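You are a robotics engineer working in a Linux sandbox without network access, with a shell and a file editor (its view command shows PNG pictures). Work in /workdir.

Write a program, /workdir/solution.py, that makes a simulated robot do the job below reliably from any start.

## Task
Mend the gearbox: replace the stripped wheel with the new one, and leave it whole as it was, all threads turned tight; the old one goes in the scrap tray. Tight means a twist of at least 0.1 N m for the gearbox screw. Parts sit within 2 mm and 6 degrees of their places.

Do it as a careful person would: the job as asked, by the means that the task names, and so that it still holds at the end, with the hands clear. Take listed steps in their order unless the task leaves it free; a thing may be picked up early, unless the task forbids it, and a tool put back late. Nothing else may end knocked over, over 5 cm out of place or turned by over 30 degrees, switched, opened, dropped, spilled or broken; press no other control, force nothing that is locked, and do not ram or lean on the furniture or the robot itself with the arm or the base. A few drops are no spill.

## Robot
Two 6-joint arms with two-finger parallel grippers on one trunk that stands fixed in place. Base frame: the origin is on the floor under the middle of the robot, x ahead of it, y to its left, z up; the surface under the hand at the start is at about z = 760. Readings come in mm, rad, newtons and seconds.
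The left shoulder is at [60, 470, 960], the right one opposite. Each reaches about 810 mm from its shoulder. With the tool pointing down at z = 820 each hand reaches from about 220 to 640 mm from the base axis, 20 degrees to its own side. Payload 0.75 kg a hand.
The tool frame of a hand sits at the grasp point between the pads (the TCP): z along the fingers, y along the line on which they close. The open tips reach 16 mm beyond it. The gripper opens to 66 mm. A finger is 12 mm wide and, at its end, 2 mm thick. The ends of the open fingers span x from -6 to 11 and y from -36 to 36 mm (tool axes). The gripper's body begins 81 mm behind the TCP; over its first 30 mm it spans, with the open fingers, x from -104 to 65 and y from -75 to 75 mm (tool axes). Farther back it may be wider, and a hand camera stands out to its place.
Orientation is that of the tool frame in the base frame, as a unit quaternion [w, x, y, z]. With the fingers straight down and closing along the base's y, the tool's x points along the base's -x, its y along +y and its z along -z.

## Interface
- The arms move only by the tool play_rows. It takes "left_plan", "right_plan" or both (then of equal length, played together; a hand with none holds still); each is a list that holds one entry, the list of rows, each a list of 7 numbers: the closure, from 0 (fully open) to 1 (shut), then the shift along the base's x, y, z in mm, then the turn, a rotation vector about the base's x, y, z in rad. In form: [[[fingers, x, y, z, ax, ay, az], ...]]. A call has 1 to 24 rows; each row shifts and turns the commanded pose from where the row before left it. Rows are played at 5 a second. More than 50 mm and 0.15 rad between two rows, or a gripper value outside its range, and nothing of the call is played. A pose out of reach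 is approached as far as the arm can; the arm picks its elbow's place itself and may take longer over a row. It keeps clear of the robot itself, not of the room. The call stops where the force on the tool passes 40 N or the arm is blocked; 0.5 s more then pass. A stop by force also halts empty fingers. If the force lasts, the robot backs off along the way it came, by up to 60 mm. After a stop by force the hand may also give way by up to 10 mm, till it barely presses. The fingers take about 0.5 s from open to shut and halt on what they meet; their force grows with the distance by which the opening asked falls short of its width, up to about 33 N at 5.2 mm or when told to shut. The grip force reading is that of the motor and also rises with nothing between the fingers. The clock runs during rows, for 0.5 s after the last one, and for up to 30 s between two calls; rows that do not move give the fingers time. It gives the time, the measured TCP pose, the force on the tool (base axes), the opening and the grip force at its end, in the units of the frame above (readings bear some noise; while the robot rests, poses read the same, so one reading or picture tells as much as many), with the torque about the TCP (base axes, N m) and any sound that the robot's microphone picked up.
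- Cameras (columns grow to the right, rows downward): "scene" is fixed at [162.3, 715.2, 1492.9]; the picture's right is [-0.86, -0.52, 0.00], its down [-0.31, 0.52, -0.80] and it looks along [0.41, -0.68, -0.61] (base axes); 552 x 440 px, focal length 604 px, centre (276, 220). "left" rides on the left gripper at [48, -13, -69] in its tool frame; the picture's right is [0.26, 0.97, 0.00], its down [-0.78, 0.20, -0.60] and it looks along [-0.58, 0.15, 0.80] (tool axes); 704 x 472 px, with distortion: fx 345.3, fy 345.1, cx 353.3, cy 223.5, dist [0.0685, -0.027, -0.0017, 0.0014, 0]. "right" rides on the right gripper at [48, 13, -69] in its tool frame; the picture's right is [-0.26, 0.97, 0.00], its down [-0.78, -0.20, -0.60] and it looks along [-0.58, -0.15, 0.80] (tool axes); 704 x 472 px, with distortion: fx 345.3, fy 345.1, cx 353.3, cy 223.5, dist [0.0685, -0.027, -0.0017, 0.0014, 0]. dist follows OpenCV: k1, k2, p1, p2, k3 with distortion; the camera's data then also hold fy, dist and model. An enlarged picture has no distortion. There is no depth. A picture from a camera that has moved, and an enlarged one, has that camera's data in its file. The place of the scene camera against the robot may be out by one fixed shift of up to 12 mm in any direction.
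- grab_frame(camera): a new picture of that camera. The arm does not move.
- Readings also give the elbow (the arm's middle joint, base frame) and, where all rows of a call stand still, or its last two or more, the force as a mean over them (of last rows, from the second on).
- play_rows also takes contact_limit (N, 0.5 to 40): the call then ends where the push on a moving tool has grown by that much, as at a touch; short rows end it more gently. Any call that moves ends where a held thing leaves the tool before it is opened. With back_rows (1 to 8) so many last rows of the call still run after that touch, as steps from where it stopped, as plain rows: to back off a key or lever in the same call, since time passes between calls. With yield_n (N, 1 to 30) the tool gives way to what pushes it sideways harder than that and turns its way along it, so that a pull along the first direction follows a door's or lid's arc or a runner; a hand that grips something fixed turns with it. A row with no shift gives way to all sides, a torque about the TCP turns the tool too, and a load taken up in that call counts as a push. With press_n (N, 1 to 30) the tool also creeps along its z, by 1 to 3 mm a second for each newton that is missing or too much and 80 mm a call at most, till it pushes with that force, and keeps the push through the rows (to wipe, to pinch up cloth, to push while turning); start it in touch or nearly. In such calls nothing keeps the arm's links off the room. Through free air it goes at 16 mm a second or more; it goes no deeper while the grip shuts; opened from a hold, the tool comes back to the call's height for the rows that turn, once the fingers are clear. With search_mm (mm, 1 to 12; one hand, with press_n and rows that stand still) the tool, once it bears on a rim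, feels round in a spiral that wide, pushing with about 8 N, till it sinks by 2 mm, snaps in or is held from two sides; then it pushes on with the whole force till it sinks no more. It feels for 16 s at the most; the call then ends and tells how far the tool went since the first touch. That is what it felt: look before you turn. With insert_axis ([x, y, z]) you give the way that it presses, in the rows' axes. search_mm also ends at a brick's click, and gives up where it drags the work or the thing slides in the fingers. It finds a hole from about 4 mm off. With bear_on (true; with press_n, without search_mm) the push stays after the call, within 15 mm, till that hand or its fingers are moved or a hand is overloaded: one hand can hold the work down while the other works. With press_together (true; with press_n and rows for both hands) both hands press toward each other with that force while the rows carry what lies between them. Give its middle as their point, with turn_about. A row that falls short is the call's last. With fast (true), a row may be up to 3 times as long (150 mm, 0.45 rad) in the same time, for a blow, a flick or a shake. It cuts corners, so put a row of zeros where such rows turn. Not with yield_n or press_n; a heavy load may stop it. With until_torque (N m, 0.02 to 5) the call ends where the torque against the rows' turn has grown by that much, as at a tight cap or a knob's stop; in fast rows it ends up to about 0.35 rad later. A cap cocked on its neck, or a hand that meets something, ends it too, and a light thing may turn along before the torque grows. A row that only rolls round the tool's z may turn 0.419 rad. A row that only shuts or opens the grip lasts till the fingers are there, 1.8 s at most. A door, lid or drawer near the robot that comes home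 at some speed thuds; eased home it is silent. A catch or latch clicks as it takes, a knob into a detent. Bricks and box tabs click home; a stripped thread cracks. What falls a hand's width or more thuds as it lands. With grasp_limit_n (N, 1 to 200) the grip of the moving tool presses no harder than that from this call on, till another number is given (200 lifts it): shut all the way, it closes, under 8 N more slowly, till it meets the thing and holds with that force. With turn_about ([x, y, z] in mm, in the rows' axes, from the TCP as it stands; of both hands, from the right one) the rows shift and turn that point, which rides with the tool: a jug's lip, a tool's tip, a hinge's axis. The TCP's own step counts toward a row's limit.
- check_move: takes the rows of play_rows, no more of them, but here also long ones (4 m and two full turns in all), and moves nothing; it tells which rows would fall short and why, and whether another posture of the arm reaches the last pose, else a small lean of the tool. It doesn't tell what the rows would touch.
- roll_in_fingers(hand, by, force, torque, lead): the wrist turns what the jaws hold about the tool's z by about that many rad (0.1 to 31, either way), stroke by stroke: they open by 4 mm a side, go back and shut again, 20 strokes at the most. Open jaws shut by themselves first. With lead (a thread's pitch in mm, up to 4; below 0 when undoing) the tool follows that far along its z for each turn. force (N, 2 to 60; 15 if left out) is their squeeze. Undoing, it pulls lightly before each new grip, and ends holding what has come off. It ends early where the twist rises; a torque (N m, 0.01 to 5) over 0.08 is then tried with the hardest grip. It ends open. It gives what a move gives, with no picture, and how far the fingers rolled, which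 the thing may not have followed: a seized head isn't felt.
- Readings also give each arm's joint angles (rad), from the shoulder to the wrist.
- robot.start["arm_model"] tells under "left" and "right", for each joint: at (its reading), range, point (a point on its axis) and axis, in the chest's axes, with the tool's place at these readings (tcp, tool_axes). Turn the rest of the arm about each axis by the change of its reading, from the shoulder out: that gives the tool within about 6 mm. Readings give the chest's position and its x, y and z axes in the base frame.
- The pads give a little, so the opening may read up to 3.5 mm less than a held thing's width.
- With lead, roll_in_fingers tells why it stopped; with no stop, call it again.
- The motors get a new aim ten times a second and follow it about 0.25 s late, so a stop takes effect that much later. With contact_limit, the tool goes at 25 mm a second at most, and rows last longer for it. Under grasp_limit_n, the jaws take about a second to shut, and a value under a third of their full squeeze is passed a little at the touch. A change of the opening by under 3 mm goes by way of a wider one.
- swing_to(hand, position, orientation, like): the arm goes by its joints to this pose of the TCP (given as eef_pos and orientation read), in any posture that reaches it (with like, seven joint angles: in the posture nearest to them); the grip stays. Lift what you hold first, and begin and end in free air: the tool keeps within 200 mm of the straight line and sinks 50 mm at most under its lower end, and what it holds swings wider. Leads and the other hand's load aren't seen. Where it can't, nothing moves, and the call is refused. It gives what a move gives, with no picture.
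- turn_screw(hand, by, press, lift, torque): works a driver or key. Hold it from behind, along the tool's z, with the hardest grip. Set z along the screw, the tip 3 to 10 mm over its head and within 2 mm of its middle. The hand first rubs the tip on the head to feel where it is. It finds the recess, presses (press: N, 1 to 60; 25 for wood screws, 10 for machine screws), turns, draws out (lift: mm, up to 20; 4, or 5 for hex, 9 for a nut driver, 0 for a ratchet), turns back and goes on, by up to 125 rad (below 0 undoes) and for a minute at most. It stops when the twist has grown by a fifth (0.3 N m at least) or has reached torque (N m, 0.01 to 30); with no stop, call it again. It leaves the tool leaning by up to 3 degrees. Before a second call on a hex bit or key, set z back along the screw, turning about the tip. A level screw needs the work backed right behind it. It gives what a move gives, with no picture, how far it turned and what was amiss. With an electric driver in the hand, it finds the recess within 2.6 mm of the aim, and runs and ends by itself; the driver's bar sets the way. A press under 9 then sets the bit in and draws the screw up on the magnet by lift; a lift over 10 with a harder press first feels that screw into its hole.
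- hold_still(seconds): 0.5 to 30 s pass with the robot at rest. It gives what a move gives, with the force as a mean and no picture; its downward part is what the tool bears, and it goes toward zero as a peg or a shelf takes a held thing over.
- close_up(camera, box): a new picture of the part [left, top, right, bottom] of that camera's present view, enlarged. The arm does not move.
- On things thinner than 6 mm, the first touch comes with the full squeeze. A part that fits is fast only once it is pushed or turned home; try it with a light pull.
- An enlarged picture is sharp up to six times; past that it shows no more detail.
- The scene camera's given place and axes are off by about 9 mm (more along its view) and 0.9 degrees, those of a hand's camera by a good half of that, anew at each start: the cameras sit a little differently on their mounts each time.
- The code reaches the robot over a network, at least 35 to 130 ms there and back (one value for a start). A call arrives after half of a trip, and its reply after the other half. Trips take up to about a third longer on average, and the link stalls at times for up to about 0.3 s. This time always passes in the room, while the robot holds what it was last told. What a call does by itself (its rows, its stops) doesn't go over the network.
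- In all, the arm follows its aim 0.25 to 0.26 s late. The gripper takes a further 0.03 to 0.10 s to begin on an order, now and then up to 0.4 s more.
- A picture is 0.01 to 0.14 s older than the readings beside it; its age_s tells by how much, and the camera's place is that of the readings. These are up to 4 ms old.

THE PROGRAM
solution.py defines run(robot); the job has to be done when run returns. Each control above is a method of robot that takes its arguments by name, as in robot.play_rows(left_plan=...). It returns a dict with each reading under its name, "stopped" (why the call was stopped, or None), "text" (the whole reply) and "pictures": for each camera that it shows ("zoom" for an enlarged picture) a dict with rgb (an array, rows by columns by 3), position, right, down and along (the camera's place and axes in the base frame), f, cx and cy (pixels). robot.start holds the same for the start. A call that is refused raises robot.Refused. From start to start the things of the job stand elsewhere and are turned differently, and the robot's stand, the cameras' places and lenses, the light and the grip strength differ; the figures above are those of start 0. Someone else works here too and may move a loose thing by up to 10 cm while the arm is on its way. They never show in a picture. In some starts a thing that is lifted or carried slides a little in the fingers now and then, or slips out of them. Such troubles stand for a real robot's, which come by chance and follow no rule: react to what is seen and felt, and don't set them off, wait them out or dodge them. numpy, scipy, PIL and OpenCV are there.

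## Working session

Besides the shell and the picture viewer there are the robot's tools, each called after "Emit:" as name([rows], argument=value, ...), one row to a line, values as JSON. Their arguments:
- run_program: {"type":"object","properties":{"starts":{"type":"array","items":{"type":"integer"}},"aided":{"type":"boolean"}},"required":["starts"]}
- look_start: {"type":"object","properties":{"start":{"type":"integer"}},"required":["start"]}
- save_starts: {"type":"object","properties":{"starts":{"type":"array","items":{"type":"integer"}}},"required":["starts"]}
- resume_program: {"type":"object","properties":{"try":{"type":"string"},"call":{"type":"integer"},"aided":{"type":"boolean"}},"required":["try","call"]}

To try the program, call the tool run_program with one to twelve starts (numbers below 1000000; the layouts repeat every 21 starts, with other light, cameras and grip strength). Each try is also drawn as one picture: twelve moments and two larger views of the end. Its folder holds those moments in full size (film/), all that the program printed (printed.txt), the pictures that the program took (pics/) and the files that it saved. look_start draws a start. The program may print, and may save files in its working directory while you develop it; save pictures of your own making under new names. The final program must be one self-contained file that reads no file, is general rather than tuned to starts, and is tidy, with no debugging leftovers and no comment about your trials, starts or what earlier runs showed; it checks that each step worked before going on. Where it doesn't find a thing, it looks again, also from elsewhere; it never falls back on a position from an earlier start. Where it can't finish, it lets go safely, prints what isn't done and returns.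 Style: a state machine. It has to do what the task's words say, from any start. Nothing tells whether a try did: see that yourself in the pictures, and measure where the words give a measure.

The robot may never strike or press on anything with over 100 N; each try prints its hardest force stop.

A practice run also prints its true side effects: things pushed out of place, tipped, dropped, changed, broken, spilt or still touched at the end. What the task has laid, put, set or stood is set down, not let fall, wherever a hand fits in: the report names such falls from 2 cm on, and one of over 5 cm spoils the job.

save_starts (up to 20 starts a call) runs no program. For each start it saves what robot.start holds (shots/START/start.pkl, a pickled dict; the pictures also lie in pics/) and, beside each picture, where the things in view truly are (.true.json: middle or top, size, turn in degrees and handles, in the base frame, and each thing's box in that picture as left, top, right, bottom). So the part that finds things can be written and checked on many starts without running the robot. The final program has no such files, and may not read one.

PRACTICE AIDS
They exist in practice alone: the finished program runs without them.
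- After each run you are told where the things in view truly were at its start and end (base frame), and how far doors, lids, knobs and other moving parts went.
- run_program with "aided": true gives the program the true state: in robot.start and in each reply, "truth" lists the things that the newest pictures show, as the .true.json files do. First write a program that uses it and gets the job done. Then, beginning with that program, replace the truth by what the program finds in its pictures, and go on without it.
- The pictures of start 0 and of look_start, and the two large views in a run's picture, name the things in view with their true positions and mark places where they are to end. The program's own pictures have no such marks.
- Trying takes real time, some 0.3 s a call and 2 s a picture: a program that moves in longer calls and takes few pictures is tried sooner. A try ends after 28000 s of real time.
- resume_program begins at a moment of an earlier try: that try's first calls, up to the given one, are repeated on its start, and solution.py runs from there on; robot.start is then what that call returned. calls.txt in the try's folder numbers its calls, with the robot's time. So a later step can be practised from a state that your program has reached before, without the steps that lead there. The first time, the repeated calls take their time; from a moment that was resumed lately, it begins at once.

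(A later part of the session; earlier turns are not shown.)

Emit:
run_program(starts=[23,27,37,40,26,35,36,22,24,25,28,29], aided=true)

```text
start 23: the program ran to its end; ended at 643 s after 358 calls; force stops 0; side effects: none; picture: runs/040_start23/film.png
truly, at the start (base frame, mm): wheel middle [447.0, 164.0, 786.0], turned 82.0 degrees; gearbox cover middle [455.0, -60.0, 824.0], turned -125.0 degrees; gearbox screw middle [487.0, -15.0, 812.0], turned -90.0 degrees; gearbox screw middle [424.0, -105.0, 812.0], turned -90.0 degrees; scrap top [550.0, -330.0, 776.0], turned -90.0 degrees; yellow stubby screwdriver middle [425.0, -311.0, 820.0], turned 96.0 degrees; spare wiper motor middle [473.0, -119.0, 802.0], turned -90.0 degrees; gearbox kit board middle [495.0, -80.0, 784.0], turned -90.0 degrees; scrap tray middle [550.0, -330.0, 785.0], turned -90.0 degrees; red motor switch middle [688.0, -310.0, 878.0], turned to 12.0 degrees (shut -12.0, open 12.0); black switch box middle [688.0, -310.0, 865.0], turned -90.0 degrees; red battery lead middle [743.0, -150.0, 880.0]; red supply lead middle [700.0, -450.0, 861.0]
truly, at the end (base frame, mm): wheel middle [445.0, 164.0, 786.0], turned 83.0 degrees; brass thrust ring middle [396.0, 46.0, 774.0], turned -84.0 degrees; gearbox cover middle [493.0, 78.0, 789.0], turned -125.0 degrees; gearbox screw middle [525.0, 122.0, 779.0], turned 105.0 degrees; gearbox screw middle [462.0, 32.0, 779.0], turned -89.0 degrees; stripped wheel middle [548.0, -336.0, 790.0], turned -48.0 degrees; scrap top [550.0, -330.0, 776.0], turned -90.0 degrees; spare wiper motor middle [472.0, -119.0, 802.0], turned -90.0 degrees; gearbox kit board middle [495.0, -80.0, 784.0], turned -90.0 degrees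; yellow stubby screwdriver middle [425.0, -312.0, 820.0], turned 96.0 degrees; red battery lead middle [743.0, -150.0, 880.0]; scrap tray middle [550.0, -330.0, 785.0], turned -90.0 degrees; red motor switch middle [688.0, -310.0, 878.0], turned to 12.0 degrees (shut -12.0, open 12.0); black switch box middle [688.0, -310.0, 865.0], turned -90.0 degrees; red crocodile clip middle [809.0, -178.0, 963.0], turned -85.0 degrees; gearbox leaflet middle [766.0, 210.0, 893.0], turned -98.0 degrees
truly, parts that move: red motor switch turns from -12 (shut) to 12 (open) degrees: 12 at the start, 12 to 12 on the way, 12 at the end; yellow pointer turns from 0 (shut) to 140 (open) degrees: 97 at the start, 97 to 97 on the way, 97 at the end
0@0 1@33 [65] undo the screws: the right hand does not get down to its place
1@66 [80] undo the screws: the right arm was stopped: stopped in row 18 (right hand): the held thing left the tool; the commanded pose is now the measured one
1@81 2@263 3@294 [306] take off the thrust ring: the thrust ring has left the fingers
3@307 4@310 5@340 [357] fit the new wheel: the new wheel has left the fingers
5@358 [358] END t 643 cpu 50

start 27: the program ran to its end; ended at 174 s after 96 calls; force stops 0; side effects: none; picture: runs/040_start27/film.png
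truly, at the start (base frame, mm): wheel middle [448.0, 145.0, 786.0], turned -11.0 degrees; gearbox cover middle [455.0, -60.0, 824.0], turned -125.0 degrees; gearbox screw middle [487.0, -15.0, 812.0], turned -90.0 degrees; gearbox screw middle [424.0, -105.0, 812.0], turned -90.0 degrees; scrap top [550.0, -330.0, 776.0], turned -90.0 degrees; yellow stubby screwdriver middle [425.0, -311.0, 820.0], turned 96.0 degrees; spare wiper motor middle [473.0, -119.0, 802.0], turned -90.0 degrees; gearbox kit board middle [495.0, -80.0, 784.0], turned -90.0 degrees; scrap tray middle [550.0, -330.0, 785.0], turned -90.0 degrees
truly, at the end (base frame, mm): wheel middle [448.0, 145.0, 786.0], turned -11.0 degrees; gearbox cover middle [453.0, -60.0, 824.0], turned -125.0 degrees; gearbox screw middle [484.0, -14.0, 814.0], turned -87.0 degrees; gearbox screw middle [422.0, -105.0, 812.0], turned -89.0 degrees; scrap top [550.0, -330.0, 776.0], turned -90.0 degrees; gearbox kit board middle [495.0, -80.0, 784.0], turned -90.0 degrees; spare wiper motor middle [472.0, -119.0, 802.0], turned -89.0 degrees; red battery lead middle [743.0, -150.0, 880.0]; yellow stubby screwdriver middle [425.0, -312.0, 820.0], turned 96.0 degrees; scrap tray middle [550.0, -330.0, 785.0], turned -90.0 degrees; black switch box middle [688.0, -310.0, 865.0], turned -90.0 degrees; red motor switch middle [688.0, -311.0, 878.0], turned to 12.0 degrees (shut -12.0, open 12.0); gearbox leaflet middle [751.0, 216.0, 893.0], turned -87.0 degrees; red crocodile clip middle [808.0, -178.0, 963.0], turned -85.0 degrees; lead battery middle [843.0, -181.0, 908.0], turned -85.0 degrees; grey usb cable middle [890.0, -112.0, 801.0]
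truly, parts that move: red motor switch turns from -12 (shut) to 12 (open) degrees: 12 at the start, 12 to 12 on the way, 12 at the end
0@0 1@33 [50] undo the screws: the right arm was stopped: stopped in row 15 (right hand): the held thing left the tool; the commanded pose is now the measured one
1@51 [65] undo the screws: the right arm was stopped: stopped in row 15 (right hand): the held thing left the tool; the commanded pose is now the measured one
1@66 [80] undo the screws: the right arm was stopped: stopped in row 16 (right hand): the held thing left the tool; the commanded pose is now the measured one
1@81 [95] undo the screws: the right arm was stopped: stopped in row 16 (right hand): the held thing left the tool; the commanded pose is now the measured one
1@96 [96] END t 174 cpu 32

start 37: the program ran to its end; ended at 1153 s after 645 calls; force stops 0; side effects: none; picture: runs/040_start37/film.png
truly, at the start (base frame, mm): wheel middle [451.0, 425.0, 786.0], turned -140.0 degrees; gearbox cover middle [405.0, 140.0, 824.0], turned -125.0 degrees; gearbox screw middle [437.0, 185.0, 812.0], turned -90.0 degrees; gearbox screw middle [374.0, 95.0, 812.0], turned -90.0 degrees; scrap top [500.0, -130.0, 776.0], turned -90.0 degrees; yellow stubby screwdriver middle [375.0, -111.0, 820.0], turned 96.0 degrees; spare wiper motor middle [423.0, 81.0, 802.0], turned -90.0 degrees; scrap tray middle [500.0, -130.0, 785.0], turned -90.0 degrees; gearbox kit board middle [445.0, 120.0, 784.0], turned -90.0 degrees; red motor switch middle [638.0, -111.0, 878.0], turned to 12.0 degrees (shut -12.0, open 12.0); black switch box middle [638.0, -110.0, 865.0], turned -90.0 degrees; red battery lead middle [693.0, 50.0, 880.0]; red supply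 lead middle [650.0, -250.0, 861.0]; red crocodile clip middle [759.0, 22.0, 963.0], turned -85.0 degrees; black battery lead middle [751.0, -127.0, 895.0]
truly, at the end (base frame, mm): wheel middle [404.0, 138.0, 800.0], turned -179.0 degrees; brass thrust ring middle [456.0, 238.0, 774.0], turned -92.0 degrees; gearbox cover middle [369.0, 272.0, 789.0], turned -125.0 degrees; stripped wheel middle [506.0, -131.0, 790.0], turned -61.0 degrees; scrap top [500.0, -130.0, 776.0], turned -90.0 degrees; gearbox kit board middle [445.0, 120.0, 784.0], turned -90.0 degrees; spare wiper motor middle [422.0, 79.0, 802.0], turned -89.0 degrees; gearbox leaflet middle [715.0, 413.0, 893.0], turned -97.0 degrees; red battery lead middle [693.0, 50.0, 880.0]; yellow stubby screwdriver middle [375.0, -112.0, 820.0], turned 96.0 degrees; scrap tray middle [500.0, -130.0, 785.0], turned -90.0 degrees; red supply lead middle [650.0, -250.0, 861.0]; black switch box middle [638.0, -110.0, 865.0], turned -90.0 degrees; black test lead middle [669.0, -344.0, 871.0]; red crocodile clip middle [759.0, 22.0, 963.0], turned -85.0 degrees; red motor switch middle [638.0, -111.0, 878.0], turned to 12.0 degrees (shut -12.0, open 12.0)
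truly, parts that move: red motor switch turns from -12 (shut) to 12 (open) degrees: 12 at the start, 12 to 12 on the way, 12 at the end; yellow pointer turns from 0 (shut) to 140 (open) degrees: 97 at the start, 97 to 97 on the way, 97 at the end
0@0 1@33 2@235 3@263 4@284 [423] put the stripped wheel in the scrap tray: the stripped wheel is nowhere to be seen
4@424 5@557 6@589 [606] fit the thrust ring: the left hand does not get down to its place
6@607 [625] fit the thrust ring: the left hand does not get down to its place
6@626 [644] fit the thrust ring: the left hand does not get down to its place
6@645 [645] END t 1153 cpu 237

start 40: the program ran to its end; ended at 1116 s after 740 calls; force stops 0; side effects: none; picture: runs/040_start40/film.png
truly, at the start (base frame, mm): wheel middle [462.0, 422.0, 786.0], turned -113.0 degrees; gearbox cover middle [405.0, 140.0, 824.0], turned -125.0 degrees; gearbox screw middle [374.0, 95.0, 812.0], turned -90.0 degrees; scrap top [500.0, -130.0, 776.0], turned -90.0 degrees; yellow stubby screwdriver middle [375.0, -111.0, 820.0], turned 96.0 degrees; spare wiper motor middle [423.0, 81.0, 802.0], turned -90.0 degrees; scrap tray middle [500.0, -130.0, 785.0], turned -90.0 degrees; gearbox kit board middle [445.0, 120.0, 784.0], turned -90.0 degrees; red motor switch middle [638.0, -110.0, 878.0], turned to 12.0 degrees (shut -12.0, open 12.0); black switch box middle [638.0, -110.0, 865.0], turned -90.0 degrees; red supply lead middle [650.0, -250.0, 861.0]; red battery lead middle [693.0, 50.0, 880.0]; black battery lead middle [751.0, -127.0, 895.0]; red crocodile clip middle [759.0, 22.0, 963.0], turned -85.0 degrees; gearbox leaflet middle [724.0, 419.0, 893.0], turned -83.0 degrees; loose-ended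 white wire middle [754.0, -174.0, 880.0]
truly, at the end (base frame, mm): gearbox cover middle [407.0, 140.0, 824.0], turned -125.0 degrees; gearbox screw middle [438.0, 185.0, 812.0], turned -60.0 degrees; gearbox screw middle [374.0, 95.0, 812.0], turned 43.0 degrees; stripped wheel middle [500.0, -132.0, 790.0], turned -63.0 degrees; scrap top [501.0, -131.0, 776.0], turned -90.0 degrees; yellow stubby screwdriver middle [375.0, -112.0, 820.0], turned 96.0 degrees; gearbox kit board middle [446.0, 119.0, 784.0], turned -90.0 degrees; spare wiper motor middle [424.0, 81.0, 802.0], turned -90.0 degrees; scrap tray middle [501.0, -131.0, 785.0], turned -90.0 degrees; red supply lead middle [650.0, -250.0, 861.0]; black test lead middle [669.0, -343.0, 871.0]; red motor switch middle [638.0, -110.0, 878.0], turned to 12.0 degrees (shut -12.0, open 12.0); white sensor cable middle [711.0, -397.0, 872.0]; black switch box middle [638.0, -110.0, 865.0], turned -90.0 degrees; black crocodile clip middle [717.0, -295.0, 886.0], turned -90.0 degrees
truly, parts that move: red motor switch turns from -12 (shut) to 12 (open) degrees: 12 at the start, 12 to 12 on the way, 12 at the end; yellow pointer turns from 0 (shut) to 140 (open) degrees: 97 at the start, 97 to 97 on the way, 97 at the end
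0@0 1@33 2@234 3@262 4@284 5@318 6@349 7@372 8@398 9@737 [740] The gearbox is mended.
[740] END t 1116 cpu 72

start 26: the program ran to its end; ended at 1362 s after 812 calls; force stops 0; side effects: none; picture: runs/040_start26/film.png
truly, at the start (base frame, mm): wheel middle [568.0, 354.0, 783.0], turned -16.0 degrees; gearbox cover middle [455.0, 40.0, 824.0], turned -125.0 degrees; gearbox screw middle [487.0, 85.0, 812.0], turned -90.0 degrees; gearbox screw middle [424.0, -5.0, 812.0], turned -90.0 degrees; scrap top [550.0, -230.0, 776.0], turned -90.0 degrees; yellow stubby screwdriver middle [425.0, -211.0, 820.0], turned 96.0 degrees; spare wiper motor middle [473.0, -19.0, 802.0], turned -90.0 degrees; gearbox kit board middle [495.0, 20.0, 784.0], turned -90.0 degrees; scrap tray middle [550.0, -230.0, 785.0], turned -90.0 degrees; red motor switch middle [688.0, -211.0, 878.0], turned to 12.0 degrees (shut -12.0, open 12.0); black switch box middle [688.0, -210.0, 865.0], turned -90.0 degrees
truly, at the end (base frame, mm): gearbox cover middle [454.0, 39.0, 824.0], turned -126.0 degrees; gearbox screw middle [486.0, 85.0, 812.0], turned -141.0 degrees; gearbox screw middle [423.0, -5.0, 812.0], turned -173.0 degrees; stripped wheel middle [553.0, -230.0, 790.0], turned -53.0 degrees; scrap top [550.0, -230.0, 776.0], turned -90.0 degrees; yellow stubby screwdriver middle [425.0, -211.0, 820.0], turned 96.0 degrees; scrap tray middle [550.0, -230.0, 785.0], turned -90.0 degrees; red supply lead middle [700.0, -350.0, 861.0]; red motor switch middle [688.0, -211.0, 878.0], turned to 12.0 degrees (shut -12.0, open 12.0); black switch box middle [688.0, -210.0, 865.0], turned -90.0 degrees; spare wiper motor middle [473.0, -20.0, 802.0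], turned -90.0 degrees
truly, parts that move: red motor switch turns from -12 (shut) to 12 (open) degrees: 12 at the start, 12 to 12 on the way, 12 at the end; yellow pointer turns from 0 (shut) to 140 (open) degrees: 97 at the start, 97 to 97 on the way, 97 at the end
0@0 1@33 2@219 3@247 4@268 5@299 6@332 7@367 8@393 [711] turn the screws tight: a screw is stuck above its seat
8@712 [723] turn the screws tight: the right hand does not get down to its place
8@724 [736] turn the screws tight: the right hand does not get down to its place
8@737 9@809 [812] The gearbox is mended.
[812] END t 1362 cpu 78

start 35: the program ran to its end; ended at 469 s after 267 calls; force stops 0; side effects: none; picture: runs/040_start35/film.png
truly, at the start (base frame, mm): wheel middle [599.0, 168.0, 786.0], turned 65.0 degrees; gearbox cover middle [455.0, 90.0, 824.0], turned -125.0 degrees; gearbox screw middle [487.0, 135.0, 812.0], turned -90.0 degrees; gearbox screw middle [424.0, 45.0, 812.0], turned -90.0 degrees; scrap top [550.0, -180.0, 776.0], turned -90.0 degrees; yellow stubby screwdriver middle [425.0, -161.0, 820.0], turned 96.0 degrees; spare wiper motor middle [473.0, 31.0, 802.0], turned -90.0 degrees; scrap tray middle [550.0, -180.0, 785.0], turned -90.0 degrees; gearbox kit board middle [495.0, 70.0, 784.0], turned -90.0 degrees; red motor switch middle [688.0, -161.0, 878.0], turned to 12.0 degrees (shut -12.0, open 12.0); black switch box middle [688.0, -160.0, 865.0], turned -90.0 degrees; red supply lead middle [700.0, -300.0, 861.0]
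truly, at the end (base frame, mm): wheel middle [599.0, 168.0, 786.0], turned 65.0 degrees; gearbox cover middle [455.0, 88.0, 824.0], turned -124.0 degrees; gearbox screw middle [486.0, 134.0, 818.0], turned -170.0 degrees; gearbox screw middle [421.0, 46.0, 818.0], turned -139.0 degrees; scrap top [550.0, -180.0, 776.0], turned -90.0 degrees; spare wiper motor middle [473.0, 29.0, 802.0], turned -90.0 degrees; gearbox kit board middle [495.0, 70.0, 784.0], turned -90.0 degrees; yellow stubby screwdriver middle [425.0, -162.0, 820.0], turned 96.0 degrees; scrap tray middle [550.0, -180.0, 785.0], turned -90.0 degrees; red battery lead middle [743.0, 0.0, 880.0]; red motor switch middle [688.0, -161.0, 878.0], turned to 12.0 degrees (shut -12.0, open 12.0); black switch box middle [688.0, -160.0, 865.0], turned -90.0 degrees; driver kit board middle [605.0, 70.0, 544.0], turned -90.0 degrees; lead battery middle [843.0, -31.0, 908.0], turned -85.0 degrees; black battery lead middle [801.0, -177.0, 895.0]; red supply lead middle [700.0, -300.0, 861.0]
truly, parts that move: red motor switch turns from -12 (shut) to 12 (open) degrees: 12 at the start, 12 to 12 on the way, 12 at the end
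0@0 1@32 [230] undo the screws: a screw is not where it was
1@231 [237] undo the screws: two views of a screw disagree
1@238 [259] undo the screws: the fingers get no hold of a screw's head
1@260 [266] undo the screws: two views of a screw disagree
1@267 [267] END t 469 cpu 39

start 36: the program ran to its end; ended at 672 s after 425 calls; force stops 0; side effects: none; picture: runs/040_start36/film.png
truly, at the start (base frame, mm): wheel middle [496.0, 402.0, 783.0], turned 144.0 degrees; gearbox cover middle [405.0, 90.0, 824.0], turned -125.0 degrees; gearbox screw middle [374.0, 45.0, 812.0], turned -90.0 degrees; scrap top [500.0, -180.0, 776.0], turned -90.0 degrees; yellow stubby screwdriver middle [375.0, -161.0, 820.0], turned 96.0 degrees; spare wiper motor middle [423.0, 31.0, 802.0], turned -90.0 degrees; gearbox kit board middle [445.0, 70.0, 784.0], turned -90.0 degrees; scrap tray middle [500.0, -180.0, 785.0], turned -90.0 degrees; red motor switch middle [638.0, -160.0, 878.0], turned to 12.0 degrees (shut -12.0, open 12.0); black switch box middle [638.0, -160.0, 865.0], turned -90.0 degrees; red battery lead middle [693.0, 0.0, 880.0]
truly, at the end (base frame, mm): wheel middle [404.0, 88.0, 800.0], turned 105.0 degrees; brass thrust ring middle [458.0, 189.0, 774.0], turned -91.0 degrees; gearbox cover middle [369.0, 219.0, 789.0], turned -125.0 degrees; gearbox screw middle [339.0, 173.0, 779.0], turned 91.0 degrees; stripped wheel middle [501.0, -182.0, 790.0], turned -61.0 degrees; scrap top [500.0, -180.0, 776.0], turned -90.0 degrees; gearbox kit board middle [445.0, 70.0, 784.0], turned -90.0 degrees; spare wiper motor middle [423.0, 29.0, 802.0], turned -90.0 degrees; yellow stubby screwdriver middle [375.0, -162.0, 820.0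], turned 96.0 degrees; gearbox leaflet middle [708.0, 358.0, 893.0], turned -88.0 degrees; red battery lead middle [693.0, 0.0, 880.0]; scrap tray middle [500.0, -180.0, 785.0], turned -90.0 degrees; red supply lead middle [650.0, -300.0, 861.0]; black switch box middle [638.0, -160.0, 865.0], turned -90.0 degrees; red motor switch middle [638.0, -160.0, 878.0], turned to 12.0 degrees (shut -12.0, open 12.0); black test lead middle [669.0, -393.0, 871.0]
truly, parts that move: red motor switch turns from -12 (shut) to 12 (open) degrees: 12 at the start, 12 to 12 on the way, 12 at the end
0@0 1@33 2@236 3@264 4@286 5@316 6@350 [367] fit the thrust ring: the left hand does not get down to its place
6@368 [386] fit the thrust ring: the left hand does not get down to its place
6@387 [405] fit the thrust ring: the left hand does not get down to its place
6@406 [424] fit the thrust ring: the left hand does not get down to its place
6@425 [425] END t 672 cpu 57

start 22: the program ran to its end; ended at 666 s after 393 calls; force stops 0; side effects: none; picture: runs/040_start22/film.png
truly, at the start (base frame, mm): wheel middle [407.0, 101.0, 786.0], turned 125.0 degrees; gearbox cover middle [405.0, -60.0, 824.0], turned -125.0 degrees; gearbox screw middle [437.0, -15.0, 812.0], turned -90.0 degrees; gearbox screw middle [374.0, -105.0, 812.0], turned -90.0 degrees; scrap top [500.0, -330.0, 776.0], turned -90.0 degrees; yellow stubby screwdriver middle [375.0, -311.0, 820.0], turned 96.0 degrees; spare wiper motor middle [423.0, -119.0, 802.0], turned -90.0 degrees; gearbox kit board middle [445.0, -80.0, 784.0], turned -90.0 degrees; scrap tray middle [500.0, -330.0, 785.0], turned -90.0 degrees; red motor switch middle [638.0, -311.0, 878.0], turned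 to 12.0 degrees (shut -12.0, open 12.0); black switch box middle [638.0, -310.0, 865.0], turned -90.0 degrees; red battery lead middle [693.0, -150.0, 880.0]; red supply lead middle [650.0, -450.0, 861.0]
truly, at the end (base frame, mm): wheel middle [405.0, -58.0, 800.0], turned 113.0 degrees; brass thrust ring middle [342.0, 26.0, 774.0], turned -91.0 degrees; gearbox cover middle [365.0, 190.0, 789.0], turned -125.0 degrees; stripped wheel middle [494.0, -335.0, 790.0], turned -50.0 degrees; scrap top [500.0, -330.0, 776.0], turned -90.0 degrees; gearbox kit board middle [445.0, -80.0, 784.0], turned -90.0 degrees; spare wiper motor middle [423.0, -117.0, 802.0], turned -90.0 degrees; yellow stubby screwdriver middle [375.0, -311.0, 820.0], turned 96.0 degrees; scrap tray middle [500.0, -330.0, 785.0], turned -90.0 degrees; red motor switch middle [638.0, -311.0, 878.0], turned to 12.0 degrees (shut -12.0, open 12.0); black switch box middle [638.0, -310.0, 865.0], turned -90.0 degrees; red battery lead middle [693.0, -150.0, 880.0]; red supply lead middle [650.0, -450.0, 861.0]; gearbox leaflet middle [743.0, 229.0, 893.0], turned -85.0 degrees
truly, parts that move: red motor switch turns from -12 (shut) to 12 (open) degrees: 12 at the start, 12 to 12 on the way, 12 at the end
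0@0 1@33 2@200 3@231 4@253 5@284 6@318 [335] fit the thrust ring: the left hand does not get down to its place
6@336 [354] fit the thrust ring: the left hand does not get down to its place
6@355 [373] fit the thrust ring: the left hand does not get down to its place
6@374 [392] fit the thrust ring: the left hand does not get down to its place
6@393 [393] END t 666 cpu 60

start 24: the program ran to its end; ended at 1228 s after 794 calls; force stops 0; side effects: none; picture: runs/040_start24/film.png
truly, at the start (base frame, mm): wheel middle [361.0, 225.0, 786.0], turned 8.0 degrees; gearbox cover middle [355.0, 90.0, 824.0], turned -125.0 degrees; gearbox screw middle [387.0, 135.0, 812.0], turned -90.0 degrees; gearbox screw middle [324.0, 45.0, 812.0], turned -90.0 degrees; scrap top [450.0, -180.0, 776.0], turned -90.0 degrees; yellow stubby screwdriver middle [325.0, -161.0, 820.0], turned 96.0 degrees; spare wiper motor middle [373.0, 31.0, 802.0], turned -90.0 degrees; gearbox kit board middle [395.0, 70.0, 784.0], turned -90.0 degrees; scrap tray middle [450.0, -180.0, 785.0], turned -90.0 degrees; red motor switch middle [588.0, -161.0, 878.0], turned to 12.0 degrees (shut -12.0, open 12.0); black switch box middle [588.0, -160.0, 865.0], turned -90.0 degrees; red battery lead middle [643.0, 0.0, 880.0]; red crocodile clip middle [709.0, -28.0, 963.0], turned -85.0 degrees; red supply lead middle [600.0, -300.0, 861.0]
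truly, at the end (base frame, mm): gearbox cover middle [355.0, 91.0, 824.0], turned -125.0 degrees; gearbox screw middle [385.0, 136.0, 812.0], turned -52.0 degrees; gearbox screw middle [323.0, 45.0, 812.0], turned -18.0 degrees; stripped wheel middle [451.0, -181.0, 790.0], turned -61.0 degrees; scrap top [450.0, -181.0, 776.0], turned -90.0 degrees; yellow stubby screwdriver middle [325.0, -162.0, 820.0], turned 96.0 degrees; scrap tray middle [450.0, -181.0, 785.0], turned -90.0 degrees; red supply lead middle [600.0, -300.0, 861.0]; black test lead middle [619.0, -394.0, 871.0]; red motor switch middle [588.0, -161.0, 878.0], turned to 12.0 degrees (shut -12.0, open 12.0); black switch box middle [588.0, -160.0, 865.0], turned -90.0 degrees; black crocodile clip middle [667.0, -345.0, 886.0], turned -90.0 degrees; gearbox kit board middle [396.0, 69.0, 784.0], turned -90.0 degrees; white sensor cable middle [661.0, -447.0, 872.0]; yellow pointer middle [687.0, -290.0, 901.0], turned to 97.0 degrees (shut 0.0, open 140.0); spare wiper motor middle [373.0, 31.0, 802.0], turned -90.0 degrees
truly, parts that move: red motor switch turns from -12 (shut) to 12 (open) degrees: 12 at the start, 12 to 12 on the way, 12 at the end; yellow pointer turns from 0 (shut) to 140 (open) degrees: 97 at the start, 97 to 97 on the way, 97 at the end
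0@0 1@33 2@239 3@267 4@288 5@318 6@353 [377] fit the thrust ring: the left hand does not get down to its place
6@387 7@414 8@445 9@791 [794] The gearbox is mended.
[794] END t 1228 cpu 73

start 25: the program ran to its end; ended at 1089 s after 677 calls; force stops 0; side effects: none; picture: runs/040_start25/film.png
truly, at the start (base frame, mm): wheel middle [480.0, 292.0, 786.0], turned 99.0 degrees; gearbox cover middle [355.0, 40.0, 824.0], turned -125.0 degrees; gearbox screw middle [387.0, 85.0, 812.0], turned -90.0 degrees; gearbox screw middle [324.0, -5.0, 812.0], turned -90.0 degrees; scrap top [450.0, -230.0, 776.0], turned -90.0 degrees; yellow stubby screwdriver middle [325.0, -211.0, 820.0], turned 96.0 degrees; spare wiper motor middle [373.0, -19.0, 802.0], turned -90.0 degrees; gearbox kit board middle [395.0, 20.0, 784.0], turned -90.0 degrees; scrap tray middle [450.0, -230.0, 785.0], turned -90.0 degrees; red motor switch middle [588.0, -210.0, 878.0], turned to 12.0 degrees (shut -12.0, open 12.0); black switch box middle [588.0, -210.0, 865.0], turned -90.0 degrees; red battery lead middle [643.0, -50.0, 880.0]; gearbox leaflet middle [660.0, 303.0, 893.0], turned -92.0 degrees; red crocodile clip middle [709.0, -78.0, 963.0], turned -85.0 degrees
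truly, at the end (base frame, mm): gearbox cover middle [356.0, 41.0, 824.0], turned -126.0 degrees; gearbox screw middle [388.0, 86.0, 812.0], turned -167.0 degrees; gearbox screw middle [324.0, -4.0, 812.0], turned -143.0 degrees; stripped wheel middle [452.0, -231.0, 790.0], turned -61.0 degrees; scrap top [450.0, -230.0, 776.0], turned -90.0 degrees; yellow stubby screwdriver middle [325.0, -211.0, 820.0], turned 96.0 degrees; scrap tray middle [450.0, -230.0, 785.0], turned -90.0 degrees; red supply lead middle [600.0, -350.0, 861.0]; red motor switch middle [588.0, -210.0, 878.0], turned to 12.0 degrees (shut -12.0, open 12.0); black switch box middle [588.0, -210.0, 865.0], turned -90.0 degrees; black test lead middle [619.0, -443.0, 871.0]; black crocodile clip middle [667.0, -395.0, 886.0], turned -90.0 degrees; yellow pointer middle [687.0, -340.0, 901.0], turned to 97.0 degrees (shut 0.0, open 140.0); spare wiper motor middle [374.0, -18.0, 802.0], turned -91.0 degrees; gearbox leaflet middle [660.0, 303.0, 893.0], turned -92.0 degrees; black crocodile clip middle [696.0, -371.0, 893.0], turned -90.0 degrees
truly, parts that move: red motor switch turns from -12 (shut) to 12 (open) degrees: 12 at the start, 12 to 12 on the way, 12 at the end; yellow pointer turns from 0 (shut) to 140 (open) degrees: 97 at the start, 97 to 97 on the way, 97 at the end
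0@0 1@33 2@207 3@237 4@259 5@290 6@324 7@348 8@376 9@674 [677] The gearbox is mended.
[677] END t 1089 cpu 70

start 28: the program ran to its end; ended at 249 s after 131 calls; force stops 0; side effects: none; picture: runs/040_start28/film.png
truly, at the start (base frame, mm): wheel middle [456.0, 226.0, 786.0], turned -26.0 degrees; gearbox cover middle [405.0, 40.0, 824.0], turned -125.0 degrees; gearbox screw middle [437.0, 85.0, 812.0], turned -90.0 degrees; gearbox screw middle [374.0, -5.0, 812.0], turned -90.0 degrees; scrap top [500.0, -230.0, 776.0], turned -90.0 degrees; yellow stubby screwdriver middle [375.0, -211.0, 820.0], turned 96.0 degrees; spare wiper motor middle [423.0, -19.0, 802.0], turned -90.0 degrees; gearbox kit board middle [445.0, 20.0, 784.0], turned -90.0 degrees; scrap tray middle [500.0, -230.0, 785.0], turned -90.0 degrees; red motor switch middle [638.0, -210.0, 878.0], turned to 12.0 degrees (shut -12.0, open 12.0); black switch box middle [638.0, -210.0, 865.0], turned -90.0 degrees; red battery lead middle [693.0, -50.0, 880.0]; red supply lead middle [650.0, -350.0, 861.0]; red crocodile clip middle [759.0, -78.0, 963.0], turned -85.0 degrees
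truly, at the end (base frame, mm): wheel middle [456.0, 226.0, 786.0], turned -26.0 degrees; gearbox cover middle [405.0, 41.0, 824.0], turned -125.0 degrees; gearbox screw middle [437.0, 85.0, 812.0], turned -90.0 degrees; gearbox screw middle [350.0, -46.0, 776.0], turned -65.0 degrees; scrap top [500.0, -230.0, 776.0], turned -90.0 degrees; spare wiper motor middle [423.0, -19.0, 802.0], turned -90.0 degrees; gearbox kit board middle [445.0, 20.0, 784.0], turned -90.0 degrees; yellow stubby screwdriver middle [375.0, -211.0, 820.0], turned 96.0 degrees; scrap tray middle [500.0, -230.0, 785.0], turned -90.0 degrees; red battery lead middle [693.0, -50.0, 880.0]; black switch box middle [638.0, -210.0, 865.0], turned -90.0 degrees; red motor switch middle [638.0, -210.0, 878.0], turned to 12.0 degrees (shut -12.0, open 12.0); red crocodile clip middle [759.0, -78.0, 963.0], turned -85.0 degrees; lead battery middle [793.0, -81.0, 908.0], turned -85.0 degrees; black battery lead middle [751.0, -227.0, 895.0]; red supply lead middle [650.0, -350.0, 861.0]
truly, parts that move: red motor switch turns from -12 (shut) to 12 (open) degrees: 12 at the start, 12 to 12 on the way, 12 at the end; yellow pointer turns from 0 (shut) to 140 (open) degrees: 97 at the start, 97 to 97 on the way, 97 at the end
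0@0 1@33 [109] undo the screws: a screw is not where it was
1@110 [116] undo the screws: two views of a screw disagree
1@117 [123] undo the screws: two views of a screw disagree
1@124 [130] undo the screws: two views of a screw disagree
1@131 [131] END t 249 cpu 33

start 29: the program ran to its end; ended at 1187 s after 773 calls; force stops 0; side effects: none; picture: runs/040_start29/film.png
truly, at the start (base frame, mm): wheel middle [503.0, 286.0, 786.0], turned -73.0 degrees; gearbox cover middle [405.0, 90.0, 824.0], turned -125.0 degrees; gearbox screw middle [437.0, 135.0, 812.0], turned -90.0 degrees; gearbox screw middle [374.0, 45.0, 812.0], turned -90.0 degrees; scrap top [500.0, -180.0, 776.0], turned -90.0 degrees; yellow stubby screwdriver middle [374.0, -161.0, 820.0], turned 95.0 degrees; spare wiper motor middle [423.0, 31.0, 802.0], turned -90.0 degrees; scrap tray middle [500.0, -180.0, 785.0], turned -90.0 degrees; gearbox kit board middle [445.0, 70.0, 784.0], turned -90.0 degrees; red motor switch middle [638.0, -161.0, 878.0], turned to 12.0 degrees (shut -12.0, open 12.0); black switch box middle [638.0, -160.0, 865.0], turned -90.0 degrees; red battery lead middle [693.0, 0.0, 880.0]; red supply lead middle [650.0, -300.0, 861.0]; red crocodile clip middle [759.0, -28.0, 963.0], turned -85.0 degrees; black battery lead middle [751.0, -177.0, 895.0]
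truly, at the end (base frame, mm): gearbox cover middle [406.0, 88.0, 824.0], turned -125.0 degrees; gearbox screw middle [437.0, 134.0, 812.0], turned -127.0 degrees; gearbox screw middle [374.0, 44.0, 812.0], turned -55.0 degrees; stripped wheel middle [485.0, -183.0, 790.0], turned -61.0 degrees; scrap top [497.0, -181.0, 776.0], turned -90.0 degrees; yellow stubby screwdriver middle [375.0, -162.0, 820.0], turned 96.0 degrees; scrap tray middle [497.0, -181.0, 785.0], turned -90.0 degrees; red supply lead middle [650.0, -300.0, 861.0]; black test lead middle [669.0, -394.0, 871.0]; gearbox kit board middle [446.0, 69.0, 784.0], turned -90.0 degrees; red motor switch middle [638.0, -161.0, 878.0], turned to 12.0 degrees (shut -12.0, open 12.0); black switch box middle [638.0, -160.0, 865.0], turned -90.0 degrees; spare wiper motor middle [423.0, 29.0, 802.0], turned -90.0 degrees; black crocodile clip middle [717.0, -345.0, 886.0], turned -90.0 degrees; white sensor cable middle [711.0, -447.0, 872.0]; yellow pointer middle [737.0, -290.0, 901.0], turned to 97.0 degrees (shut 0.0, open 140.0)
truly, parts that move: red motor switch turns from -12 (shut) to 12 (open) degrees: 12 at the start, 12 to 12 on the way, 12 at the end; yellow pointer turns from 0 (shut) to 140 (open) degrees: 97 at the start, 97 to 97 on the way, 97 at the end
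0@0 1@32 2@241 3@269 4@290 [309] put the stripped wheel in the scrap tray: the right hand does not get down to its place
4@319 5@326 6@360 7@398 8@424 9@770 [773] The gearbox is mended.
[773] END t 1187 cpu 73
```

```bash
cd /workdir; cat dv.sh; grep -A22 -m1 'RING_ON' runs/040_start36/dev.txt | cut -c1-200; echo; grep -A14 -m1 'RING_ON' runs/040_start22/dev.txt | cut -c1-200
```

```text
#!/bin/bash
# dv.sh run_start pattern-to-drop
cut -c1-${W:-175} /workdir/runs/$1/dev.txt | grep -v 'board .* True' | grep -Ev "${2:-zzzz}"
[350 554] ===== RING_ON
[353 557]    board left True n76 s1.00 dev0.4 innov (-0.1,0.1,-0.1) resid (-0.1,0.1,-0.1)
[353 557]   housing (-0.5,-1.4,-0.0 y55.6 t0.0) n134 s0.86 dev1.1
[353 557]   seated thrust ring False (-0.6,-1.6,44.3 y55.7 t0.6) n34 s0.40 dev0.9 light T(53,99,0 y-91 t0)
[357 562]    board left True n66 s1.00 dev0.3 innov (-0.2,-0.0,-0.1) resid (-0.1,-0.0,-0.0)
[357 562]   spot thrust ring 25 (53.8,98.9,-1.9 y54.8 t0.7) n82 s0.94 dev0.2 brass T(53,99,0 y-91 t0) 0.1s
[357 562]   pick thrust ring (53.8,98.9,-1.9 y69.8 t0.7) lean 10.6
[367 581]    down x8 miss (-0.2,-1.0,-2.5) shift () F [-1.0, 2.3, 16.3] bend 1.65
[367 581] fit the thrust ring: the left hand does not get down to its place
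[368 582] ===== RING_ON
[372 586]    board left True n70 s1.00 dev0.4 innov (0.0,-0.2,-0.1) resid (0.0,-0.2,-0.1)
[372 586]   housing (-0.5,-1.0,-0.0 y55.5 t0.0) n133 s0.85 dev0.6
[372 586]   seated thrust ring False (-0.9,-1.1,38.1 y55.4 t0.1) n32 s0.37 dev1.5 light T(53,99,0 y-91 t0)
[376 590]    board left True n65 s0.98 dev0.7 innov (-0.3,0.2,-0.2) resid (-0.3,0.2,-0.2)
[376 590]   spot thrust ring 25 (54.0,98.5,-1.9 y54.6 t0.8) n81 s0.95 dev0.4 brass T(53,99,0 y-91 t0) 0.1s
[376 590]   pick thrust ring (54.0,98.5,-1.9 y69.6 t0.8) lean 10.7
[386 610]    down x8 miss (-1.1,-0.1,-2.3) shift () F [-0.7, 2.8, 14.0] bend 1.65
[386 610] fit the thrust ring: the left hand does not get down to its place
[387 611] ===== RING_ON
[391 616]    board left True n76 s1.00 dev0.4 innov (-0.1,-0.0,-0.1) resid (-0.1,-0.0,-0.1)
[391 616]   housing (-0.4,-1.3,-0.0 y55.6 t0.0) n133 s0.86 dev1.0
[391 616]   seated thrust ring False (-0.8,-1.4,38.2 y55.6 t0.6) n38 s0.44 dev1.6 light T(53,99,0 y-91 t0)
[395 621]    board left True n66 s1.00 dev0.4 innov (-0.1,0.0,-0.1) resid (-0.1,0.0,-0.1)

[318 542] ===== RING_ON
[321 545]    board left True n76 s1.00 dev0.4 innov (-0.1,-0.0,0.2) resid (-0.1,-0.0,0.1)
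[321 545]   housing (0.2,2.0,0.0 y55.0 t0.0) n122 s0.77 dev0.4
[321 545]   seated thrust ring False (0.5,2.1,42.6 y55.0 t0.8) n34 s0.40 dev0.7 light T(-64,86,0 y-91 t0)
[325 551]    board left True n68 s1.00 dev0.5 innov (-0.2,0.2,-0.2) resid (-0.1,0.1,-0.2)
[325 551]   spot thrust ring 25 (-62.8,85.0,-2.0 y54.7 t0.4) n79 s0.92 dev0.2 brass T(-64,86,0 y-91 t0) 0.1s
[325 551]   pick thrust ring (-62.8,85.0,-2.0 y54.7 t0.4) lean 17.9
[335 570]    down x8 miss (0.3,0.0,-2.4) shift () F [-0.5, 3.9, 16.2] bend 1.58
[335 570] fit the thrust ring: the left hand does not get down to its place
[336 572] ===== RING_ON
[340 577]    board left True n74 s0.99 dev0.6 innov (-0.2,-0.2,0.3) resid (-0.2,-0.2,0.2)
[340 577]   housing (0.3,2.1,-0.0 y55.2 t0.0) n120 s0.74 dev1.1
[340 577]   seated thrust ring False (0.4,2.0,42.1 y55.2 t0.8) n31 s0.36 dev0.5 light T(-64,86,0 y-91 t0)
[344 582]    board left True n70 s1.00 dev0.4 innov (0.0,0.1,-0.1) resid (0.0,0.1,-0.1)
[344 582]   spot thrust ring 25 (-63.0,84.9,-2.1 y54.6 t0.4) n79 s0.92 dev0.2 brass T(-64,86,0 y-91 t0) 0.1s
```

```bash
cd /workdir; W=190 ./dv.sh 040_start27 'spot|fingers' | sed -n 1,45p
```

```text
[0 0] ===== LOCATE
[33 70]   screw (32.1,44.5,0.0) right dist 624 lean 9 span (-2.9,2.9) (0.6,-0.4)
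[33 70]   screw (-31.6,-45.2,0.0) right dist 515 lean 0 span (-2.9,2.9) (0.6,-0.3)
[33 70] ===== UNDO_SCREWS
[38 84]    head (-0.1,0.8,47.0)
[41 88]    head (-0.3,0.9,47.0)
[41 88]   rise 0.00 top 46.80 (31.9,45.4,0.0) T(32,45,47 y-90 t0) T(-31,-45,47 y-90 t0)
[45 92]    head (0.3,0.1,46.8)
[47 96]    down x2 miss (0.1,-1.1,-1.0) shift (0.4,-0.8,-1.9) F [2.0, 1.6, 2.0] bend 0.60
[49 98]    land x2 miss (-0.3,-1.6,-1.8) shift (0.4,-0.8,-1.9) F [-2.2, -2.7, 5.8] gap 9.2 bend 0.63
[50 102] STOP play_rows: stopped in row 15 (right hand): the held thing left the tool; the commanded pose is now the measured one
[50 102] undo the screws: the right arm was stopped: stopped in row 15 (right hand): the held thing left the tool; the commanded pose is now the measured one
[51 103] ===== UNDO_SCREWS
[54 107]    head (-3.8,-0.5,46.8)
[57 111]    head (-3.0,0.1,46.8)
[57 111]   rise 0.01 top 46.82 (28.7,45.3,0.0) T(29,45,48 y114 t0) T(-33,-46,47 y-89 t0)
[61 117]    head (-1.1,0.0,46.8)
[61 117]   ncc 0.27 (28.0,45.3,0.0) T(29,45,48 y114 t0) T(-33,-46,47 y-89 t0)
[64 121]    land x1 miss (-0.7,0.4,-1.7) shift (0.5,-0.4,-1.3) F [-10.1, -10.2, 7.4] gap 9.7 bend 0.66
[65 125] STOP play_rows: stopped in row 15 (right hand): the held thing left the tool; the commanded pose is now the measured one
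[65 125] undo the screws: the right arm was stopped: stopped in row 15 (right hand): the held thing left the tool; the commanded pose is now the measured one
[66 126] ===== UNDO_SCREWS
[69 130]    head (0.8,0.3,46.8)
[72 134]    head (0.9,1.0,46.8)
[72 134]   rise 0.50 top 47.31 (28.8,45.9,0.0) T(29,45,48 y-87 t0) T(-33,-46,47 y-88 t0)
[76 140]    head (-0.3,0.0,47.3)
[76 140]   ncc 0.53 (28.6,45.9,0.0) T(29,45,48 y-87 t0) T(-33,-46,47 y-88 t0)
[79 145]    land x1 miss (-0.8,-1.8,-2.0) shift (0.3,-0.6,-1.8) F [2.8, 2.7, 1.7] gap 9.8 bend 0.65
[80 148] STOP play_rows: stopped in row 16 (right hand): the held thing left the tool; the commanded pose is now the measured one
[80 148] undo the screws: the right arm was stopped: stopped in row 16 (right hand): the held thing left the tool; the commanded pose is now the measured one
[81 150] ===== UNDO_SCREWS
[84 154]    head (0.8,-0.3,47.3)
[87 158]    head (1.1,0.1,47.3)
[87 158]   rise 0.69 top 47.49 (29.5,45.7,0.0) T(29,45,49 y114 t0) T(-33,-46,47 y-89 t0)
[91 164]    head (-1.1,-0.1,47.5)
[91 164]   ncc 0.57 (28.7,45.6,0.0) T(29,45,49 y114 t0) T(-33,-46,47 y-89 t0)
[94 168]    land x1 miss (-0.2,-0.2,-1.3) shift (0.2,-0.4,-2.2) F [6.1, 6.9, 9.3] gap 9.7 bend 0.65
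[95 172] STOP play_rows: stopped in row 16 (right hand): the held thing left the tool; the commanded pose is now the measured one
[95 172] undo the screws: the right arm was stopped: stopped in row 16 (right hand): the held thing left the tool; the commanded pose is now the measured one
[96 174] ===== UNDO_SCREWS
[96 174] END t 174 cpu 32
```

```bash
cd /workdir; W=190 ./dv.sh 040_start23 'spot|fingers|head|ncc' | sed -n 4,60p
```

```text
[33 68] ===== UNDO_SCREWS
[41 87]   rise 0.00 top 48.08 (32.6,46.7,0.0) T(32,45,47 y-90 t0) T(-31,-45,47 y-90 t0)
[50 102]    down x5 miss (0.9,-1.3,-1.7) shift (1.0,1.0,5.4) F [4.9, 5.1, 1.6] bend 0.51
[52 104]    land x5 miss (0.2,0.2,-3.1) shift (1.0,1.0,5.4) F [-13.5, -15.9, 0.0] gap 9.2 bend 0.55
[53 108]   stroke -2.90..2.90 True gap 9.2 9.2 grip 32.6 end (1.8,0.1,-3.2) F [-14.0, -13.7, 2.6] M -0.12
[65 134]    down x8 miss (0.7,0.1,2.4) shift () F [11.9, 11.7, 3.9] bend 0.56
[65 134]    land x6 miss (0.7,0.1,-1.6) shift (1.0,1.0,5.4) F [11.9, 11.7, 3.9] gap 22.1 bend 0.56
[65 134] undo the screws: the right hand does not get down to its place
[66 135] ===== UNDO_SCREWS
[72 144]   rise 0.53 top 48.61 (29.5,46.0,0.0) T(29,45,48 y-122 t0) T(-33,-47,47 y-89 t0)
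[79 153]    land x1 miss (-0.3,-0.6,-2.0) shift (0.9,1.0,5.7) F [3.9, 4.3, 0.5] gap 9.6 bend 0.59
[80 157] STOP play_rows: stopped in row 18 (right hand): the held thing left the tool; the commanded pose is now the measured one
[80 157] undo the screws: the right arm was stopped: stopped in row 18 (right hand): the held thing left the tool; the commanded pose is now the measured one
[81 158] ===== UNDO_SCREWS
[87 166]   rise 0.98 top 49.06 (31.5,46.4,0.0) T(31,46,49 y136 t0) T(-32,-44,47 y-90 t0)
[100 191]    down x6 miss (-0.2,-1.3,-0.3) shift (1.3,1.3,5.9) F [8.5, 8.6, 0.9] bend 0.53
[102 193]    land x9 miss (-0.4,-1.2,-1.9) shift (1.3,1.3,5.9) F [12.8, 15.6, 1.0] gap 9.8 bend 0.56
[103 197]   stroke -2.90..2.90 True gap 9.8 9.7 grip 32.7 end (0.4,-1.2,-3.0) F [-13.8, -12.8, 4.3] M -0.12
[108 208]    down x2 miss (0.6,-1.5,-0.7) shift (-0.1,0.6,3.6) F [3.0, 2.3, 2.6] bend 0.56
[110 210]    land x2 miss (0.3,-0.9,-1.8) shift (-0.1,0.6,3.6) F [5.2, 6.4, -1.1] gap 9.8 bend 0.59
[111 215]   stroke -2.90..2.90 True gap 9.8 9.7 grip 33.0 end (-1.5,-1.8,-2.5) F [5.3, 6.2, 7.5] M -0.12
[121 237]    down x7 miss (1.0,-0.8,0.4) shift (0.7,0.4,3.4) F [3.1, 2.7, 2.5] bend 0.59
[123 241]    land x7 miss (-0.8,-2.2,-1.9) shift (0.7,0.4,3.4) F [-6.9, -6.7, 3.9] gap 9.4 bend 0.59
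[124 246]   stroke -2.90..2.90 True gap 9.4 9.4 grip 32.6 end (-3.4,-1.8,-3.4) F [-12.6, -12.8, 3.3] M -0.09
[134 266]    down x6 miss (-0.0,-1.4,-1.5) shift (1.0,-0.1,4.2) F [2.7, 2.6, 1.9] bend 0.57
[136 269]    land x6 miss (-0.9,-1.1,-1.8) shift (1.0,-0.1,4.2) F [13.0, 15.4, 1.4] gap 9.7 bend 0.57
[137 273]   stroke -2.90..2.90 True gap 9.7 9.4 grip 32.9 end (-2.2,-1.3,-3.3) F [-9.0, -9.2, 2.3] M -0.09
[147 290]    land x4 miss (-1.4,-0.6,-1.7) shift (1.1,0.6,4.8) F [10.4, 12.0, 5.5] gap 9.8 bend 0.59
[148 294]   stroke -2.90..2.90 True gap 9.8 9.5 grip 33.4 end (-2.4,-1.2,-3.7) F [-11.9, -12.4, 3.1] M -0.14
[155 306]    land x1 miss (-0.6,-1.1,-2.0) shift (0.7,0.4,4.4) F [11.1, 12.6, -0.1] gap 9.6 bend 0.57
[156 310]   stroke -2.90..0.60 True gap 9.6 9.4 grip 33.7 end (1.1,3.3,-4.0) F [4.2, 5.2, -1.3] M -0.12
[163 319]   rise 5.03 top 53.10 (29.1,47.5,0.0) T(28,46,53 y-174 t0) T(-33,-45,47 y-89 t0)
[170 329]    land x1 miss (-0.8,-0.5,-2.0) shift (0.2,0.1,3.8) F [2.7, 3.4, 0.1] gap 9.5 bend 0.61
[171 334]   stroke -2.90..2.90 True gap 9.5 9.4 grip 32.6 end (-2.6,0.3,-1.8) F [-14.4, -15.4, 1.6] M -0.06
[178 349]    down x4 miss (1.3,1.0,2.2) shift (-0.1,-0.4,2.7) F [7.9, 8.4, 3.8] bend 0.61
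[182 356]    down x2 miss (0.4,0.7,2.0) shift (-0.0,-0.5,1.2) F [10.5, 11.1, 6.3] bend 0.62
[184 358]    land x8 miss (-1.0,-2.6,-2.0) shift (-0.0,-0.5,1.2) F [3.0, 3.5, 7.7] gap 9.6 bend 0.61
[185 363]   stroke -2.55..2.80 True gap 9.6 9.5 grip 32.8 end (-2.8,-0.3,-2.4) F [3.3, 4.6, 4.1] M -0.08
[193 375]   rise 0.00 top 46.85 (-33.3,-45.9,0.0) T(29,45,53 y106 t0) T(-33,-46,47 y-89 t0)
[199 385]    down x2 miss (-1.4,-0.8,0.7) shift (-0.7,-1.0,-1.8) F [2.0, 1.2, 3.0] bend 1.33
[201 388]    land x2 miss (-0.9,-1.8,-0.7) shift (-0.7,-1.0,-1.8) F [2.7, 3.2, 8.6] gap 9.5 bend 1.35
[202 392]   stroke -2.90..2.90 True gap 9.5 9.6 grip 33.5 end (-1.5,-0.9,-1.5) F [1.9, 2.7, 4.1] M -0.1
[208 403]    down x2 miss (-1.5,-0.1,-1.5) shift (0.1,-0.4,-0.8) F [2.1, 0.3, 4.0] bend 1.34
[210 406]    land x2 miss (-0.5,-1.1,-0.8) shift (0.1,-0.4,-0.8) F [2.3, 2.4, 8.1] gap 9.8 bend 1.35
[211 410]   stroke -2.90..2.90 True gap 9.8 9.8 grip 32.8 end (-1.1,-0.5,-1.8) F [5.9, 6.3, 4.8] M -0.09
[217 421]    land x1 miss (-0.8,-1.2,-0.5) shift (-0.1,-0.8,-1.0) F [2.6, 2.8, 8.3] gap 9.6 bend 1.35
[218 425]   stroke -2.90..2.90 True gap 9.6 9.6 grip 33.4 end (-1.6,-1.0,-1.7) F [2.8, 3.8, 5.6] M -0.05
[224 436]    land x1 miss (-0.5,-0.8,-0.8) shift (-0.5,-0.9,-1.3) F [-1.2, -1.1, 9.7] gap 9.6 bend 1.35
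[225 440]   stroke -2.90..2.90 True gap 9.6 9.6 grip 32.8 end (-1.0,-0.5,-1.6) F [1.7, 2.3, 4.3] M -0.08
[232 452]    land x1 miss (-0.5,-0.8,-0.7) shift (-0.6,-0.8,-1.1) F [2.2, 3.3, 9.3] gap 9.4 bend 1.34
[233 456]   stroke -2.90..2.90 True gap 9.4 9.3 grip 32.9 end (-0.9,-0.7,-1.6) F [1.9, 2.9, 4.7] M -0.09
[239 467]    land x1 miss (0.1,0.5,-0.6) shift (-0.6,-0.9,-0.8) F [-6.4, -6.2, 6.4] gap 9.4 bend 1.34
[240 471]   stroke -2.90..2.90 True gap 9.4 9.4 grip 33.3 end (0.3,0.3,-1.5) F [4.6, 5.7, 5.5] M -0.14
[246 482]    land x1 miss (-0.4,-0.2,-0.7) shift (-0.2,-1.0,-0.9) F [-4.3, -3.9, 5.8] gap 9.5 bend 1.34
[247 485]   stroke -2.90..0.65 True gap 9.5 9.5 grip 33.1 end (-0.8,0.3,-1.7) F [0.2, 0.1, -0.4] M -0.14
[254 495]   rise 5.74 top 52.59 (-32.4,-45.0,0.0) T(30,45,53 y105 t0) T(-32,-46,53 y-54 t0)
[261 505]    land x1 miss (0.3,0.4,-0.5) shift (0.1,-1.0,-0.8) F [-0.7, 0.3, 10.8] gap 9.5 bend 1.34
```

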